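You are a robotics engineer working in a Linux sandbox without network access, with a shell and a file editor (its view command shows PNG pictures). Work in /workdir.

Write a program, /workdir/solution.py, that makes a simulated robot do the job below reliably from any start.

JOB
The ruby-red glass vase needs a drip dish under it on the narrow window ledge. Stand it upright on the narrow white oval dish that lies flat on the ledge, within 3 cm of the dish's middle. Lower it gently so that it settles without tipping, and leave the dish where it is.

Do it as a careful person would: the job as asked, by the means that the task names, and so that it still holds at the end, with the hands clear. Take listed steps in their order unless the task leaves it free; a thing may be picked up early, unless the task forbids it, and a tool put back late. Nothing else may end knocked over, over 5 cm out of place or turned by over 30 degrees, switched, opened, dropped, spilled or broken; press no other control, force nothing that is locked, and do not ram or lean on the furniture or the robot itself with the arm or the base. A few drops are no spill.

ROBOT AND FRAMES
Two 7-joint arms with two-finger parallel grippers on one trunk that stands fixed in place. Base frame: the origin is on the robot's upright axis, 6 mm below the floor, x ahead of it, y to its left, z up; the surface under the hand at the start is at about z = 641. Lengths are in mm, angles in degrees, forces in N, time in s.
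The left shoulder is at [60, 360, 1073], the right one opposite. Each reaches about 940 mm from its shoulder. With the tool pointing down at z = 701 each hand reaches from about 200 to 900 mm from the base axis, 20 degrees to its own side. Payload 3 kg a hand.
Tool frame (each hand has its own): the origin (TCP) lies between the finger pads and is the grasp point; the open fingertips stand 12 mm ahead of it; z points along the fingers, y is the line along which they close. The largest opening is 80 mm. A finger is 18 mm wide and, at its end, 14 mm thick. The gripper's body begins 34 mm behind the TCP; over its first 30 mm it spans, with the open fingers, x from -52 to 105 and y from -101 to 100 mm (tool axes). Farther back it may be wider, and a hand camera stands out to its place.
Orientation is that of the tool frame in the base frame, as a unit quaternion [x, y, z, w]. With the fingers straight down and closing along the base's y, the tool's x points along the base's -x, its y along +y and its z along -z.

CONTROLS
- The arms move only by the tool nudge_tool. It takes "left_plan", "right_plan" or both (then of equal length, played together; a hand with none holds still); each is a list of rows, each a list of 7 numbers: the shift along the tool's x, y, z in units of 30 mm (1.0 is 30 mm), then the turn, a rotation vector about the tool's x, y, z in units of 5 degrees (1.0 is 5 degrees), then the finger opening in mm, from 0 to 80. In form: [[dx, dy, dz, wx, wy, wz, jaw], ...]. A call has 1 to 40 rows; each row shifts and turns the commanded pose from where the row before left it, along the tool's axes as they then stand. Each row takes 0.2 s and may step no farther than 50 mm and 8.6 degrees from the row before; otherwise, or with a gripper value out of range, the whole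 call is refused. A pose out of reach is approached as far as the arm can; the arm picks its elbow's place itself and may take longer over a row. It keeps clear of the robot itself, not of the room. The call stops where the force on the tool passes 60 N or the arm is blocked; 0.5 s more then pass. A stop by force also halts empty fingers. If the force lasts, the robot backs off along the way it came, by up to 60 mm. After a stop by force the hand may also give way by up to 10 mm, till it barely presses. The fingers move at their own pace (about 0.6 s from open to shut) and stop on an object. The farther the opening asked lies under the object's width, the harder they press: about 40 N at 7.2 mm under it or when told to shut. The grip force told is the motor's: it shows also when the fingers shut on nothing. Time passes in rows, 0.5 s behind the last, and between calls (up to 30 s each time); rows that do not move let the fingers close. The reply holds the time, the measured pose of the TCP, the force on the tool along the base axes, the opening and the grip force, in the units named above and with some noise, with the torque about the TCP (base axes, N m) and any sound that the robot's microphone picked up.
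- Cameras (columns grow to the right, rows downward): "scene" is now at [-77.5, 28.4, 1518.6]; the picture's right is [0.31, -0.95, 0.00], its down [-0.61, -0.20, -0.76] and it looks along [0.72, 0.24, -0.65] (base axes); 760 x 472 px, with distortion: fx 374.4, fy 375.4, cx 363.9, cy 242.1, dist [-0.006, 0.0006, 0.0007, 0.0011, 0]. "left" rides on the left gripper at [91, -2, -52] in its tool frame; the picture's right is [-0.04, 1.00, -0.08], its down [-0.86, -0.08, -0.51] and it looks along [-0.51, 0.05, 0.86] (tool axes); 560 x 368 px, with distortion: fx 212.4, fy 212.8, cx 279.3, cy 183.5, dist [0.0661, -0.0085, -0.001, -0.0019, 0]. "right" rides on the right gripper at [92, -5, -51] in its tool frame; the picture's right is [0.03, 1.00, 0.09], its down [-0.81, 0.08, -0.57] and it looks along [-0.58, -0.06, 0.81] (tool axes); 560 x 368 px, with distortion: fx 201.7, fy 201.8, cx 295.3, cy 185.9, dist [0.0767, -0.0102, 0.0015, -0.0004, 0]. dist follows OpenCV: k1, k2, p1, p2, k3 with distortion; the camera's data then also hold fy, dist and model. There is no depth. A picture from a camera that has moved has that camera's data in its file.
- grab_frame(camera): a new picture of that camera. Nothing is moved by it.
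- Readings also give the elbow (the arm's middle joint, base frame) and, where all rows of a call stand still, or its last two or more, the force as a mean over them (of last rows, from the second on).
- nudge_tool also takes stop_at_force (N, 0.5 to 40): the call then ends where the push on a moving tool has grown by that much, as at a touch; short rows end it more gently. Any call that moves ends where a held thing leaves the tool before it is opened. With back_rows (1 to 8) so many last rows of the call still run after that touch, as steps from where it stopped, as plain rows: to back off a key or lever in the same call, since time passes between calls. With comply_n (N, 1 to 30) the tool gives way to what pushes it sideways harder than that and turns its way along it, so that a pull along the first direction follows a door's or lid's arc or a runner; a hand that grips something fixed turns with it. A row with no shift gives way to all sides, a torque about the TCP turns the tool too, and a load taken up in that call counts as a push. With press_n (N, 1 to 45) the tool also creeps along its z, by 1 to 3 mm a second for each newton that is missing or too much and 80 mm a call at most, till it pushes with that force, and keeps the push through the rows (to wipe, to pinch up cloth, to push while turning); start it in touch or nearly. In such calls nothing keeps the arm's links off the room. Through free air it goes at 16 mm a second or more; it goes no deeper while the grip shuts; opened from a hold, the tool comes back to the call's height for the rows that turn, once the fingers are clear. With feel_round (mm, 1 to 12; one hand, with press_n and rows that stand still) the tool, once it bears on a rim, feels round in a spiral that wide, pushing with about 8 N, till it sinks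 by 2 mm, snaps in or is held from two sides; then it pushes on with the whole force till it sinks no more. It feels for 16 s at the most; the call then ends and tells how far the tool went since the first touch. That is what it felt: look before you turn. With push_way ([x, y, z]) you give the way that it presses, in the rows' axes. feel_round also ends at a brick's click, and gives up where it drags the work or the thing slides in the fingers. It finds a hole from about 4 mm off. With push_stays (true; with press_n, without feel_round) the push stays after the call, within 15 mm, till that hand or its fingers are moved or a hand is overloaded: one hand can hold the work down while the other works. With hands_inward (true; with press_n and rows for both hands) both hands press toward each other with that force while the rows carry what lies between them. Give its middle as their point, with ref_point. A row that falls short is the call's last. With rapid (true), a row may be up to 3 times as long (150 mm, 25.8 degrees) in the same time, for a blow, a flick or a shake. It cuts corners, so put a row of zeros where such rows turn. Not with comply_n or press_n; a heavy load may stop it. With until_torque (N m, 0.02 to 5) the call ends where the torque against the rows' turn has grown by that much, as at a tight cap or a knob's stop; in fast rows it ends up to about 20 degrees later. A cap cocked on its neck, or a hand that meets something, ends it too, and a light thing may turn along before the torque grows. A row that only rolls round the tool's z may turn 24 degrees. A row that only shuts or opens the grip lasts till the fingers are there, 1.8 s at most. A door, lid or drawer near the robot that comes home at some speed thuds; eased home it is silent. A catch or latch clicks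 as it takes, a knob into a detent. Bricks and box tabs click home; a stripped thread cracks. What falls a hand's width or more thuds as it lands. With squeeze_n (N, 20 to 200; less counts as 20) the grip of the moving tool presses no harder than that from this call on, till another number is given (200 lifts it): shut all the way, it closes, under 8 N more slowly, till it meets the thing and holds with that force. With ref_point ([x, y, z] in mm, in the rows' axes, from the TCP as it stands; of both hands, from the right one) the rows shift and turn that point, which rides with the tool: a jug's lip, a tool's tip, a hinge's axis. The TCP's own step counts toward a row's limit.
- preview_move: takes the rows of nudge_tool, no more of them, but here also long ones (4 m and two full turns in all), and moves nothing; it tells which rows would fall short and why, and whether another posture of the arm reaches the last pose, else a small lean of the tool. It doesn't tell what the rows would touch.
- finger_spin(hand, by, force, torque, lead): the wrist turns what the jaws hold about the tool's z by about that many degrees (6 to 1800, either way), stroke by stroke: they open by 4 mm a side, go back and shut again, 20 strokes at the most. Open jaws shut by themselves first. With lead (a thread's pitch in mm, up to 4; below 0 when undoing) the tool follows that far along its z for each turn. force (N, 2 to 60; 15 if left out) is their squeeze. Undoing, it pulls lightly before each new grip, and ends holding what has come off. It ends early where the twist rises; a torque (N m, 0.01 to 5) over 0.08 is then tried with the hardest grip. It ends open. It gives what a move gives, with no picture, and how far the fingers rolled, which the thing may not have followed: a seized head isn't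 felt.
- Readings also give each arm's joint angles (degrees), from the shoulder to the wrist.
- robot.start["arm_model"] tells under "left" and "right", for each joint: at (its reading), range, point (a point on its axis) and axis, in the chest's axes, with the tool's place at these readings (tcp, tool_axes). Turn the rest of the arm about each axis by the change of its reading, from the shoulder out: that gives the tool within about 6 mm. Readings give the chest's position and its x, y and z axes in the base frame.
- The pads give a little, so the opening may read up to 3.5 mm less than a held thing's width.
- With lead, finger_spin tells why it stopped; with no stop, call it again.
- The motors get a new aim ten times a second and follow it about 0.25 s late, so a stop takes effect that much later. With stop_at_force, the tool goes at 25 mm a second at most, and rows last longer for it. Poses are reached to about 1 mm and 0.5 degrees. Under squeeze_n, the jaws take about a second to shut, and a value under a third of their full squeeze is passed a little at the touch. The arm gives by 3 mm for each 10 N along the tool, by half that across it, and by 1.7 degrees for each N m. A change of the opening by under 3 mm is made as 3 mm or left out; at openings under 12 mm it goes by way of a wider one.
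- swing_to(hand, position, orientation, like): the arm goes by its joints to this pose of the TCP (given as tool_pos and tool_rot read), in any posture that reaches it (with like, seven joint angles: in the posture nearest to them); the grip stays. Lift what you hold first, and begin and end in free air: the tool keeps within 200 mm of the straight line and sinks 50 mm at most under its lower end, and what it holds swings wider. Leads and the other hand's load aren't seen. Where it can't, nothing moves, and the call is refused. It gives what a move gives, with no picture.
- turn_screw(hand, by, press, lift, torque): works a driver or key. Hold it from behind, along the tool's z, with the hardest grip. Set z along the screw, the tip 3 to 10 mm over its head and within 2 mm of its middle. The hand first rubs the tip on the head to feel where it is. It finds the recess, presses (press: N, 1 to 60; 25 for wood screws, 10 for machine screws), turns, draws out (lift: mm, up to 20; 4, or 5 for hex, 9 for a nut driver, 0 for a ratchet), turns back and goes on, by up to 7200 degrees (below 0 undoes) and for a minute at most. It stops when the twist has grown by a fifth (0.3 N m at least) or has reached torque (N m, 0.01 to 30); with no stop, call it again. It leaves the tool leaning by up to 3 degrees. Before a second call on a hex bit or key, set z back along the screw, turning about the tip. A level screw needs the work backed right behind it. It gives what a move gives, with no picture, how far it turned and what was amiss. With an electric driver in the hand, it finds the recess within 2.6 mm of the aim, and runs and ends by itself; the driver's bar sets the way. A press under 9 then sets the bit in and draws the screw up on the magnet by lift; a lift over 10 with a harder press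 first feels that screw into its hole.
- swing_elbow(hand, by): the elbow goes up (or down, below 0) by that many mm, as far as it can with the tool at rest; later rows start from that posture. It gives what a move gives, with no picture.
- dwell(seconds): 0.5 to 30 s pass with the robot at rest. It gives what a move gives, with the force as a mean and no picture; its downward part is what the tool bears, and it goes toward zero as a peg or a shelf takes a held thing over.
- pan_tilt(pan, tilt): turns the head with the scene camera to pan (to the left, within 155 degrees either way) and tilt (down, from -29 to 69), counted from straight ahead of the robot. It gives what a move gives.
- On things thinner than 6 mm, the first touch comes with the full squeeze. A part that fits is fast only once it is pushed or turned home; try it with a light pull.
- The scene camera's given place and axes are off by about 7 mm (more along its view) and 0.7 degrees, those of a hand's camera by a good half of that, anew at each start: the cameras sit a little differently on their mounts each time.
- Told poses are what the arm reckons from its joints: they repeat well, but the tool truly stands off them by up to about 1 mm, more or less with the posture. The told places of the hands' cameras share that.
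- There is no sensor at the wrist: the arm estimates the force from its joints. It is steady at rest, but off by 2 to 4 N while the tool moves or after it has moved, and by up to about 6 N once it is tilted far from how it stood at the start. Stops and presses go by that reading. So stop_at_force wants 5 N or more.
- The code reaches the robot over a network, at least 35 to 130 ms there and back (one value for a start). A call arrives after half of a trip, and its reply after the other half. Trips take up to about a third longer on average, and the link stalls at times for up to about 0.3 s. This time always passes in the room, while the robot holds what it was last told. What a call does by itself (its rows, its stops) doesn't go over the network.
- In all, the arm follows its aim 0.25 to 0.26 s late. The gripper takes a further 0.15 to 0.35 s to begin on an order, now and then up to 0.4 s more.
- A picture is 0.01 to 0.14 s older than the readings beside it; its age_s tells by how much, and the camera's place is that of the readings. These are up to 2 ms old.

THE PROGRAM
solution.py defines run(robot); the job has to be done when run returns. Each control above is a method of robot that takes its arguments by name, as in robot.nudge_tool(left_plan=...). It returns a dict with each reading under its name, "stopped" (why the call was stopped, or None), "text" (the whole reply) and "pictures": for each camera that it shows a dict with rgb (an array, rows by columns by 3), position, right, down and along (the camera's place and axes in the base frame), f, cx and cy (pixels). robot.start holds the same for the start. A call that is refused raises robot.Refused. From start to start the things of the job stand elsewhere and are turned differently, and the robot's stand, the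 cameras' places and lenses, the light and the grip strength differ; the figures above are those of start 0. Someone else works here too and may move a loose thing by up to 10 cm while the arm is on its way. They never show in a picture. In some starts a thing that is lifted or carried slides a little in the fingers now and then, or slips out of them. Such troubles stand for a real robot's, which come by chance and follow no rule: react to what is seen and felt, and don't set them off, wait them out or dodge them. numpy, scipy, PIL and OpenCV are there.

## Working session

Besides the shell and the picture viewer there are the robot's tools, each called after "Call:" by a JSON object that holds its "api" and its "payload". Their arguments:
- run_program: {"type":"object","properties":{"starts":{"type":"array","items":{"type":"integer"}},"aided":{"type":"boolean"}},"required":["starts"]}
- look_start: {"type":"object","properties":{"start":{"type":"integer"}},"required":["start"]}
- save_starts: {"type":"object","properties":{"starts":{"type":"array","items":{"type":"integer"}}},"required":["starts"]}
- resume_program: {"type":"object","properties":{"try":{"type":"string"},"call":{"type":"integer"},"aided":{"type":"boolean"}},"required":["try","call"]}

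Start 0 reads:
t: 0.0
left_tool_pos: [466.8, 268.4, 961.3]
left_tool_rot: [-0.001, 1.0, 0.0, 0.0]
left_wrist_force: [0.0, 0.0, 0.0]
left_wrist_torque: [0.0, 0.0, 0.0]
left_finger_gap: 80.0
left_gripper_force: 0.1
left_joint angles: [6.2, -12.7, 6.7, 150.8, 2.2, 41.8, 11.1]
left_elbow: [70.0, 349.2, 1399.1]
right_tool_pos: [494.2, -171.3, 899.4]
right_tool_rot: [0.0, 1.0, 0.001, 0.0]
right_wrist_force: [0.0, 0.0, 0.0]
right_wrist_torque: [0.0, 0.0, 0.0]
right_finger_gap: 80.0
right_gripper_force: 0.0
right_joint angles: [65.6, 5.7, -41.4, 142.4, 6.9, 33.4, 18.5]
right_elbow: [147.9, -298.0, 1381.1]
chest position: [-0.1, -0.1, 1072.9]
chest axes: [[1.0, 0.0, 0.0], [0.0, 1.0, 0.0], [0.0, 0.0, 1.0]]
head pan, tilt: [18.2, 40.3]
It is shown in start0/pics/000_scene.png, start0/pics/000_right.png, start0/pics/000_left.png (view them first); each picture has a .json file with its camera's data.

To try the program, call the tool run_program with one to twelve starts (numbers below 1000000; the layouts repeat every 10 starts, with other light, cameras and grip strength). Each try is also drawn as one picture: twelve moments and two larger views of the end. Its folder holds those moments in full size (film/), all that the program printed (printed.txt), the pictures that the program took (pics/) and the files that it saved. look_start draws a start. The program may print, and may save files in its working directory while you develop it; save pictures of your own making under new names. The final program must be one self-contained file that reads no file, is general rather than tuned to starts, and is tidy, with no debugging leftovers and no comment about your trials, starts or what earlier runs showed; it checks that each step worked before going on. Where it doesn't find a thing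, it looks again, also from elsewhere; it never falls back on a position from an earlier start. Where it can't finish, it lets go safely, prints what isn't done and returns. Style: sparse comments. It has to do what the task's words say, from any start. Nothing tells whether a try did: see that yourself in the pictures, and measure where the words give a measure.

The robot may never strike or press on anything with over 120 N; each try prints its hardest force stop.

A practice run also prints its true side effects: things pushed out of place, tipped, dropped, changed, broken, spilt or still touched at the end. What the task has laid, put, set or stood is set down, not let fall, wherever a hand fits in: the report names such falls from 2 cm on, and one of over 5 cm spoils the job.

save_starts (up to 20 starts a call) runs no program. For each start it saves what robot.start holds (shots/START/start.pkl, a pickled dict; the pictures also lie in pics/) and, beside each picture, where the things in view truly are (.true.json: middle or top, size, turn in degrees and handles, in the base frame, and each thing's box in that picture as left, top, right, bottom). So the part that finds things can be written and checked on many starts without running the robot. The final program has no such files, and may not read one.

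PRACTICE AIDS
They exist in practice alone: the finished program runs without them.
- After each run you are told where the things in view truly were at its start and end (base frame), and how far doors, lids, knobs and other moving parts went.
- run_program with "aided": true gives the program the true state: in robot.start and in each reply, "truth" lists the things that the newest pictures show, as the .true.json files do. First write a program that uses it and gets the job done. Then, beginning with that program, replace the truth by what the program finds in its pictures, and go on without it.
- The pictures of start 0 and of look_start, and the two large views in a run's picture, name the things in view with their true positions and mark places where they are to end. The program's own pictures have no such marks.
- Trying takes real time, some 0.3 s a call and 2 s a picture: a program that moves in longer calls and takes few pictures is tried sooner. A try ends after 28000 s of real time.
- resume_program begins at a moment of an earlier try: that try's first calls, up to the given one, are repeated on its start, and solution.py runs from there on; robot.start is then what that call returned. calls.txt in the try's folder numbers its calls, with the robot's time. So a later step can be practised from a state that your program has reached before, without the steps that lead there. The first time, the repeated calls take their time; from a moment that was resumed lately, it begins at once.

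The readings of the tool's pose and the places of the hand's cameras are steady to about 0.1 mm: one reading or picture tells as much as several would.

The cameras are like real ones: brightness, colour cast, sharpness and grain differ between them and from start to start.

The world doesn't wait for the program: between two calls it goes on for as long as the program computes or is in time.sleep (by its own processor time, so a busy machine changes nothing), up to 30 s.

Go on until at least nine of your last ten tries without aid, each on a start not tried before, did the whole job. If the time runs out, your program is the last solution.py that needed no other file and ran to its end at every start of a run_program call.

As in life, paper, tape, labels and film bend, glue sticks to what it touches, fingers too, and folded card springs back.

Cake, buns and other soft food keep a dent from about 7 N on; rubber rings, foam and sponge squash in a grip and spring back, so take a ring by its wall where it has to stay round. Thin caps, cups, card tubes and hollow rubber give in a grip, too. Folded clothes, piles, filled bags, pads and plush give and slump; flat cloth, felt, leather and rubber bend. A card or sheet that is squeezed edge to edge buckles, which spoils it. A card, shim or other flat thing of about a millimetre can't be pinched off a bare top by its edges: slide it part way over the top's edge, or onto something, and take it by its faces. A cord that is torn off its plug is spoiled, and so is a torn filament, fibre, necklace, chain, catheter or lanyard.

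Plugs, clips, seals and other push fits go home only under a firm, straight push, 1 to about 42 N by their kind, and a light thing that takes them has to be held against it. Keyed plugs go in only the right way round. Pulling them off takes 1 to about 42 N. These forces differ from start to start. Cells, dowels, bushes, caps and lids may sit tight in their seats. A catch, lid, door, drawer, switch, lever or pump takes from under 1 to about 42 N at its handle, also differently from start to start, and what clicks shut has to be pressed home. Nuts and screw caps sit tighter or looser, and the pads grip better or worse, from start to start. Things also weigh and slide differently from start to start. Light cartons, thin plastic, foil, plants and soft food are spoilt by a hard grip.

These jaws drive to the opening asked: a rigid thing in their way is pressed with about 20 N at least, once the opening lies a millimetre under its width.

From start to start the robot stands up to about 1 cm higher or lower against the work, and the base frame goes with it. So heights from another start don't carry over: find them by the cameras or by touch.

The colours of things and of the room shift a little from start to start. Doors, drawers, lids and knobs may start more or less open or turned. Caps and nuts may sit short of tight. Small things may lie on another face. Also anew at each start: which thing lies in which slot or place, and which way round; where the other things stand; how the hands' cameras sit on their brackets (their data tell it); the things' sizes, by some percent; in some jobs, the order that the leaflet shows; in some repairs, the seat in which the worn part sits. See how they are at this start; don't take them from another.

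```bash
cd /workdir; ls -laR . | head -50; cat start0/pics/*.json
```

```text
.:
total 16
drwxr-xr-x  4 agent agent 4096 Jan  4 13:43 .
drwxr-xr-x 22 root  root  4096 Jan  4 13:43 ..
drwxr-xr-x  2 agent agent 4096 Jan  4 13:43 pics
drwxr-xr-x  3 agent agent 4096 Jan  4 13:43 start0

./pics:
total 8
drwxr-xr-x 2 agent agent 4096 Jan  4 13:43 .
drwxr-xr-x 4 agent agent 4096 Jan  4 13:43 ..

./start0:
total 12
drwxr-xr-x 3 agent agent 4096 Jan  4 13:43 .
drwxr-xr-x 4 agent agent 4096 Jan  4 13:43 ..
drwxr-xr-x 2 agent agent 4096 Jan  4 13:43 pics

./start0/pics:
total 1228
drwxr-xr-x 2 agent agent   4096 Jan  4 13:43 .
drwxr-xr-x 3 agent agent   4096 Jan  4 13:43 ..
-rw-r--r-- 1 agent agent    273 Jan  1  1970 000_left.json
-rw-r--r-- 1 agent agent 314625 Jan  1  1970 000_left.png
-rw-r--r-- 1 agent agent    277 Jan  1  1970 000_right.json
-rw-r--r-- 1 agent agent 343044 Jan  1  1970 000_right.png
-rw-r--r-- 1 agent agent    271 Jan  1  1970 000_scene.json
-rw-r--r-- 1 agent agent 574387 Jan  1  1970 000_scene.png
{"position": [374.4, 266.8, 1012.2], "right": [0.0407, 0.9958, 0.0818], "down": [0.8555, -0.077, 0.5121], "along": [0.5163, 0.0491, -0.855], "f": 212.4, "cx": 279.3, "cy": 183.5, "fy": 212.8, "dist": [0.0661, -0.0085, -0.001, -0.0019, 0], "model": "radial", "age_s": 0.069}{"position": [402.6, -176.4, 950.2], "right": [-0.0331, 0.9953, -0.0915], "down": [0.8133, 0.0801, 0.5763], "along": [0.5809, -0.0554, -0.8121], "f": 201.7, "cx": 295.3, "cy": 185.9, "fy": 201.8, "dist": [0.0767, -0.0102, 0.0015, -0.0004, 0], "model": "radial", "age_s": 0.081}{"position": [-77.5, 28.4, 1518.6], "right": [0.3121, -0.9501, 0.0], "down": [-0.6146, -0.2019, -0.7626], "along": [0.7245, 0.238, -0.6469], "f": 374.4, "cx": 363.9, "cy": 242.1, "fy": 375.4, "dist": [-0.006, 0.0006, 0.0007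, 0.0011, 0], "model": "radial", "age_s": 0.076}
```

View /workdir/start0/pics/000_scene.png

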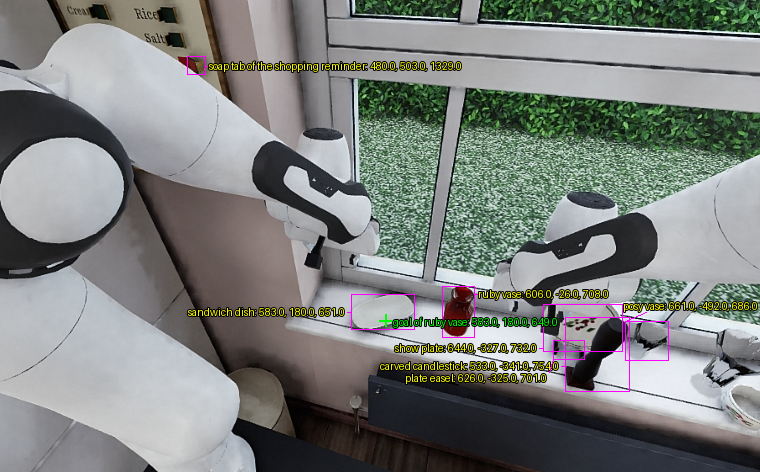

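View /workdir/start0/pics/000_left.png

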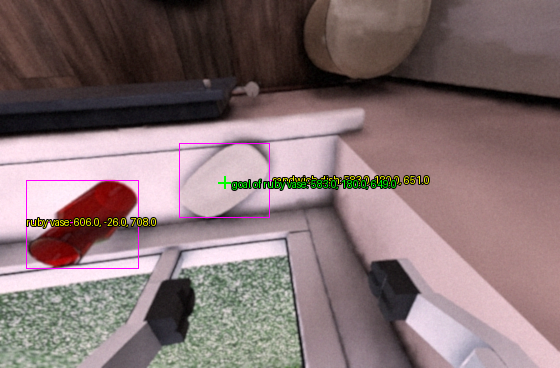

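View /workdir/start0/pics/000_right.png

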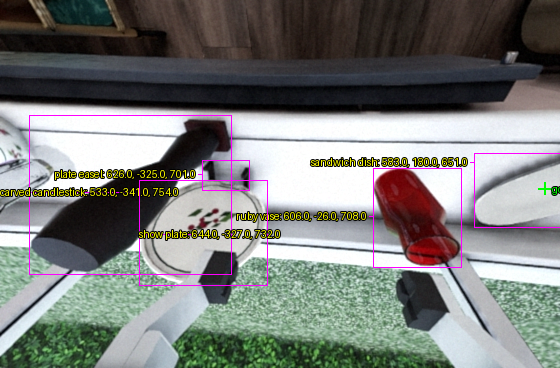

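Call:
{"api": "save_starts", "payload": {"starts": [0,1,2,3,4,5,6,7,8,9,10,11,12,13,14,15,16,17,18,19]}}

```text
shots/0: start.pkl, pics/000_scene.true.json, pics/000_right.true.json, pics/000_left.true.json
shots/1: start.pkl, pics/000_scene.true.json, pics/000_right.true.json, pics/000_left.true.json
shots/2: start.pkl, pics/000_scene.true.json, pics/000_right.true.json, pics/000_left.true.json
shots/3: start.pkl, pics/000_scene.true.json, pics/000_right.true.json, pics/000_left.true.json
shots/4: start.pkl, pics/000_scene.true.json, pics/000_right.true.json, pics/000_left.true.json
shots/5: start.pkl, pics/000_scene.true.json, pics/000_right.true.json, pics/000_left.true.json
shots/6: start.pkl, pics/000_scene.true.json, pics/000_right.true.json, pics/000_left.true.json
shots/7: start.pkl, pics/000_scene.true.json, pics/000_right.true.json, pics/000_left.true.json
shots/8: start.pkl, pics/000_scene.true.json, pics/000_right.true.json, pics/000_left.true.json
shots/9: start.pkl, pics/000_scene.true.json, pics/000_right.true.json, pics/000_left.true.json
shots/10: start.pkl, pics/000_scene.true.json, pics/000_right.true.json, pics/000_left.true.json
shots/11: start.pkl, pics/000_scene.true.json, pics/000_right.true.json, pics/000_left.true.json
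shots/12: start.pkl, pics/000_scene.true.json, pics/000_right.true.json, pics/000_left.true.json
shots/13: start.pkl, pics/000_scene.true.json, pics/000_right.true.json, pics/000_left.true.json
shots/14: start.pkl, pics/000_scene.true.json, pics/000_right.true.json, pics/000_left.true.json
shots/15: start.pkl, pics/000_scene.true.json, pics/000_right.true.json, pics/000_left.true.json
shots/16: start.pkl, pics/000_scene.true.json, pics/000_right.true.json, pics/000_left.true.json
shots/17: start.pkl, pics/000_scene.true.json, pics/000_right.true.json, pics/000_left.true.json
shots/18: start.pkl, pics/000_scene.true.json, pics/000_right.true.json, pics/000_left.true.json
shots/19: start.pkl, pics/000_scene.true.json, pics/000_right.true.json, pics/000_left.true.json
```

```bash
cd /workdir; ls shots/0/pics; cat shots/0/pics/000_scene.true.json; echo; nproc; free -g; python3 -c "
import pickle,cv2,scipy,numpy
print(cv2.__version__,scipy.__version__,numpy.__version__)
d=pickle.load(open('shots/0/start.pkl','rb'))
for k,v in d.items():
    if k!='pictures': print(k,':',v)
for k,v in d['pictures'].items(): print(k,{a:(b if a!='rgb' else b.shape) for a,b in v.items()})
"; pip list 2>/dev/null
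```

```text
000_left.json
000_left.png
000_left.true.json
000_right.json
000_right.png
000_right.true.json
000_scene.json
000_scene.png
000_scene.true.json
{"time_s": 0.0, "things": [{"name": "ruby vase", "centre": [606.0, -26.0, 708.0], "size": [76.0, 76.0, 135.0], "yaw": 140.0, "tilt": 0, "foot_top_z": [641.0, 776.0], "box": [442, 286, 474, 337]}, {"name": "sandwich dish", "centre": [583.0, 180.0, 651.0], "size": [100.0, 185.0, 20.0], "yaw": -142.0, "tilt": 0, "foot_top_z": [641.0, 661.0], "box": [351, 294, 414, 329]}, {"name": "carved candlestick", "centre": [533.0, -341.0, 754.0], "size": [52.0, 58.0, 228.0], "yaw": -177.0, "tilt": 0, "foot_top_z": [641.0, 868.0], "box": [565, 317, 629, 391]}, {"name": "show plate", "centre": [644.0, -327.0, 732.0], "size": [170.0, 167.0, 6.0], "yaw": -97.0, "tilt": 76, "foot_top_z": [651.0, 814.0], "box": [543, 304, 622, 351]}, {"name": "plate easel", "centre": [626.0, -325.0, 701.0], "size": [72.0, 80.0, 121.0], "yaw": -97.0, "tilt": 0, "foot_top_z": [641.0, 762.0], "box": [553, 340, 584, 359]}, {"name": "posy vase", "centre": [661.0, -492.0, 686.0], "size": [68.0, 68.0, 91.0], "yaw": 146.0, "tilt": 0, "foot_top_z": [641.0, 731.0], "box": [625, 321, 668, 360]}, {"name": "soap tab of the shopping reminder", "centre": [480.0, 503.0, 1329.0], "handles": [[481.0, 493.0, 1329.0]], "moves": "turns", "axis": [0.0, 0.0, 1.0], "pivot": [487.0, 520.0, 1329.0], "now": 150.0, "shut_open": [0.0, 150.0], "box": [187, 56, 205, 74]}]}
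2
               total        used        free      shared  buff/cache   available
Mem:               3           0           3           0           0           3
Swap:              0           0           0
4.12.0 1.16.1 2.3.5
stopped : None
text : t: 0.0
left_tool_pos: [466.8, 268.4, 961.3]
left_tool_rot: [-0.001, 1.0, 0.0, 0.0]
left_wrist_force: [0.0, 0.0, 0.0]
left_wrist_torque: [0.0, 0.0, 0.0]
left_finger_gap: 80.0
left_gripper_force: 0.1
left_joint angles: [6.2, -12.7, 6.7, 150.8, 2.2, 41.8, 11.1]
left_elbow: [70.0, 349.2, 1399.1]
right_tool_pos: [494.2, -171.3, 899.4]
right_tool_rot: [0.0, 1.0, 0.001, 0.0]
right_wrist_force: [0.0, 0.0, 0.0]
right_wrist_torque: [0.0, 0.0, 0.0]
right_finger_gap: 80.0
right_gripper_force: 0.0
right_joint angles: [65.6, 5.7, -41.4, 142.4, 6.9, 33.4, 18.5]
right_elbow: [147.9, -298.0, 1381.1]
chest position: [-0.1, -0.1, 1072.9]
chest axes: [[1.0, 0.0, 0.0], [0.0, 1.0, 0.0], [0.0, 0.0, 1.0]]
head pan, tilt: [18.2, 40.3]
t : 0.0
left_tool_pos : [466.8, 268.4, 961.3]
left_tool_rot : [-0.001, 1.0, 0.0, 0.0]
left_wrist_force : [0.0, 0.0, 0.0]
left_wrist_torque : [0.0, 0.0, 0.0]
left_finger_gap : 80.0
left_gripper_force : 0.1
left_joint angles : [6.2, -12.7, 6.7, 150.8, 2.2, 41.8, 11.1]
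left_elbow : [70.0, 349.2, 1399.1]
right_tool_pos : [494.2, -171.3, 899.4]
right_tool_rot : [0.0, 1.0, 0.001, 0.0]
right_wrist_force : [0.0, 0.0, 0.0]
right_wrist_torque : [0.0, 0.0, 0.0]
right_finger_gap : 80.0
right_gripper_force : 0.0
right_joint angles : [65.6, 5.7, -41.4, 142.4, 6.9, 33.4, 18.5]
right_elbow : [147.9, -298.0, 1381.1]
chest position : [-0.1, -0.1, 1072.9]
chest axes : [[1.0, 0.0, 0.0], [0.0, 1.0, 0.0], [0.0, 0.0, 1.0]]
head pan, tilt : [18.2, 40.3]
arm_model : {'left': {'at': [6.15, -12.68, 6.7, 150.78, 2.25, 41.84, 11.1], 'range': [[-164.0, 164.0], [-99.0, 99.0], [-164.0, 164.0], [6.0, 174.0], [-164.0, 164.0], [-33.0, 179.0], [-209.0, 119.0]], 'point': [[60.0, 360.0, 0.0], [60.0, 360.0, 0.0], [-8.9, 367.4, 308.3], [69.5, 349.3, 326.3], [380.6, 285.3, 95.2], [380.6, 285.3, 95.2], [466.9, 268.5, -11.8]], 'axis': [[0.0, 0.0, -1.0], [0.1072, 0.9942, 0.0], [0.2182, -0.0235, -0.9756], [0.2196, 0.9753, 0.0256], [-0.6546, 0.1278, 0.7451], [0.191, 0.9816, -0.0006], [0.0002, 0.0005, 1.0]], 'slides': [False, False, False, False, False, False, False], 'tcp': [466.9, 268.4, -111.8], 'tool_axes': [[-1.0, -0.0016, 0.0002], [-0.0016, 1.0, -0.0005], [-0.0002, -0.0005, -1.0]]}, 'right': {'at': [65.6, 5.7, -41.44, 142.42, 6.92, 33.43, 18.5], 'range': [[-164.0, 164.0], [-99.0, 99.0], [-164.0, 164.0], [6.0, 174.0], [-164.0, 164.0], [-33.0, 179.0], [-209.0, 119.0]], 'point': [[60.0, -360.0, 0.0], [60.0, -360.0, 0.0], [73.0, -331.4, 314.4], [148.1, -297.9, 308.3], [410.6, -199.3, 33.2], [410.6, -199.3, 33.2], [494.1, -171.3, -73.7]], 'axis': [[0.0, 0.0, 1.0], [-0.9107, 0.4131, 0.0], [0.041, 0.0905, 0.9951], [-0.4106, 0.9094, -0.0658], [0.523, 0.1758, -0.834], [-0.3176, 0.9482, 0.0007], [0.0007, 0.001, -1.0]], 'slides': [False, False, False, False, False, False, False], 'tcp':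 [494.2, -171.2, -173.7], 'tool_axes': [[-1.0, -0.0003, -0.0007], [-0.0003, 1.0, 0.001], [0.0007, 0.001, -1.0]]}}
scene {'position': array([ -77.5,   28.4, 1518.6]), 'right': array([ 0.3121, -0.9501,  0.    ]), 'down': array([-0.6146, -0.2019, -0.7626]), 'along': array([ 0.7245,  0.238 , -0.6469]), 'f': 374.4, 'cx': 363.9, 'cy': 242.1, 'fy': 375.4, 'dist': array([-0.006 ,  0.0006,  0.0007,  0.0011,  0.    ]), 'model': 'radial', 'age_s': 0.076, 'rgb': (472, 760, 3)}
right {'position': array([ 402.6, -176.4,  950.2]), 'right': array([-0.0331,  0.9953, -0.0915]), 'down': array([0.8133, 0.0801, 0.5763]), 'along': array([ 0.5809, -0.0554, -0.8121]), 'f': 201.7, 'cx': 295.3, 'cy': 185.9, 'fy': 201.8, 'dist': array([ 0.0767, -0.0102,  0.0015, -0.0004,  0.    ]), 'model': 'radial', 'age_s': 0.081, 'rgb': (368, 560, 3)}
left {'position': array([ 374.4,  266.8, 1012.2]), 'right': array([0.0407, 0.9958, 0.0818]), 'down': array([ 0.8555, -0.077 ,  0.5121]), 'along': array([ 0.5163,  0.0491, -0.855 ]), 'f': 212.4, 'cx': 279.3, 'cy': 183.5, 'fy': 212.8, 'dist': array([ 0.0661, -0.0085, -0.001 , -0.0019,  0.    ]), 'model': 'radial', 'age_s': 0.069, 'rgb': (368, 560, 3)}
```

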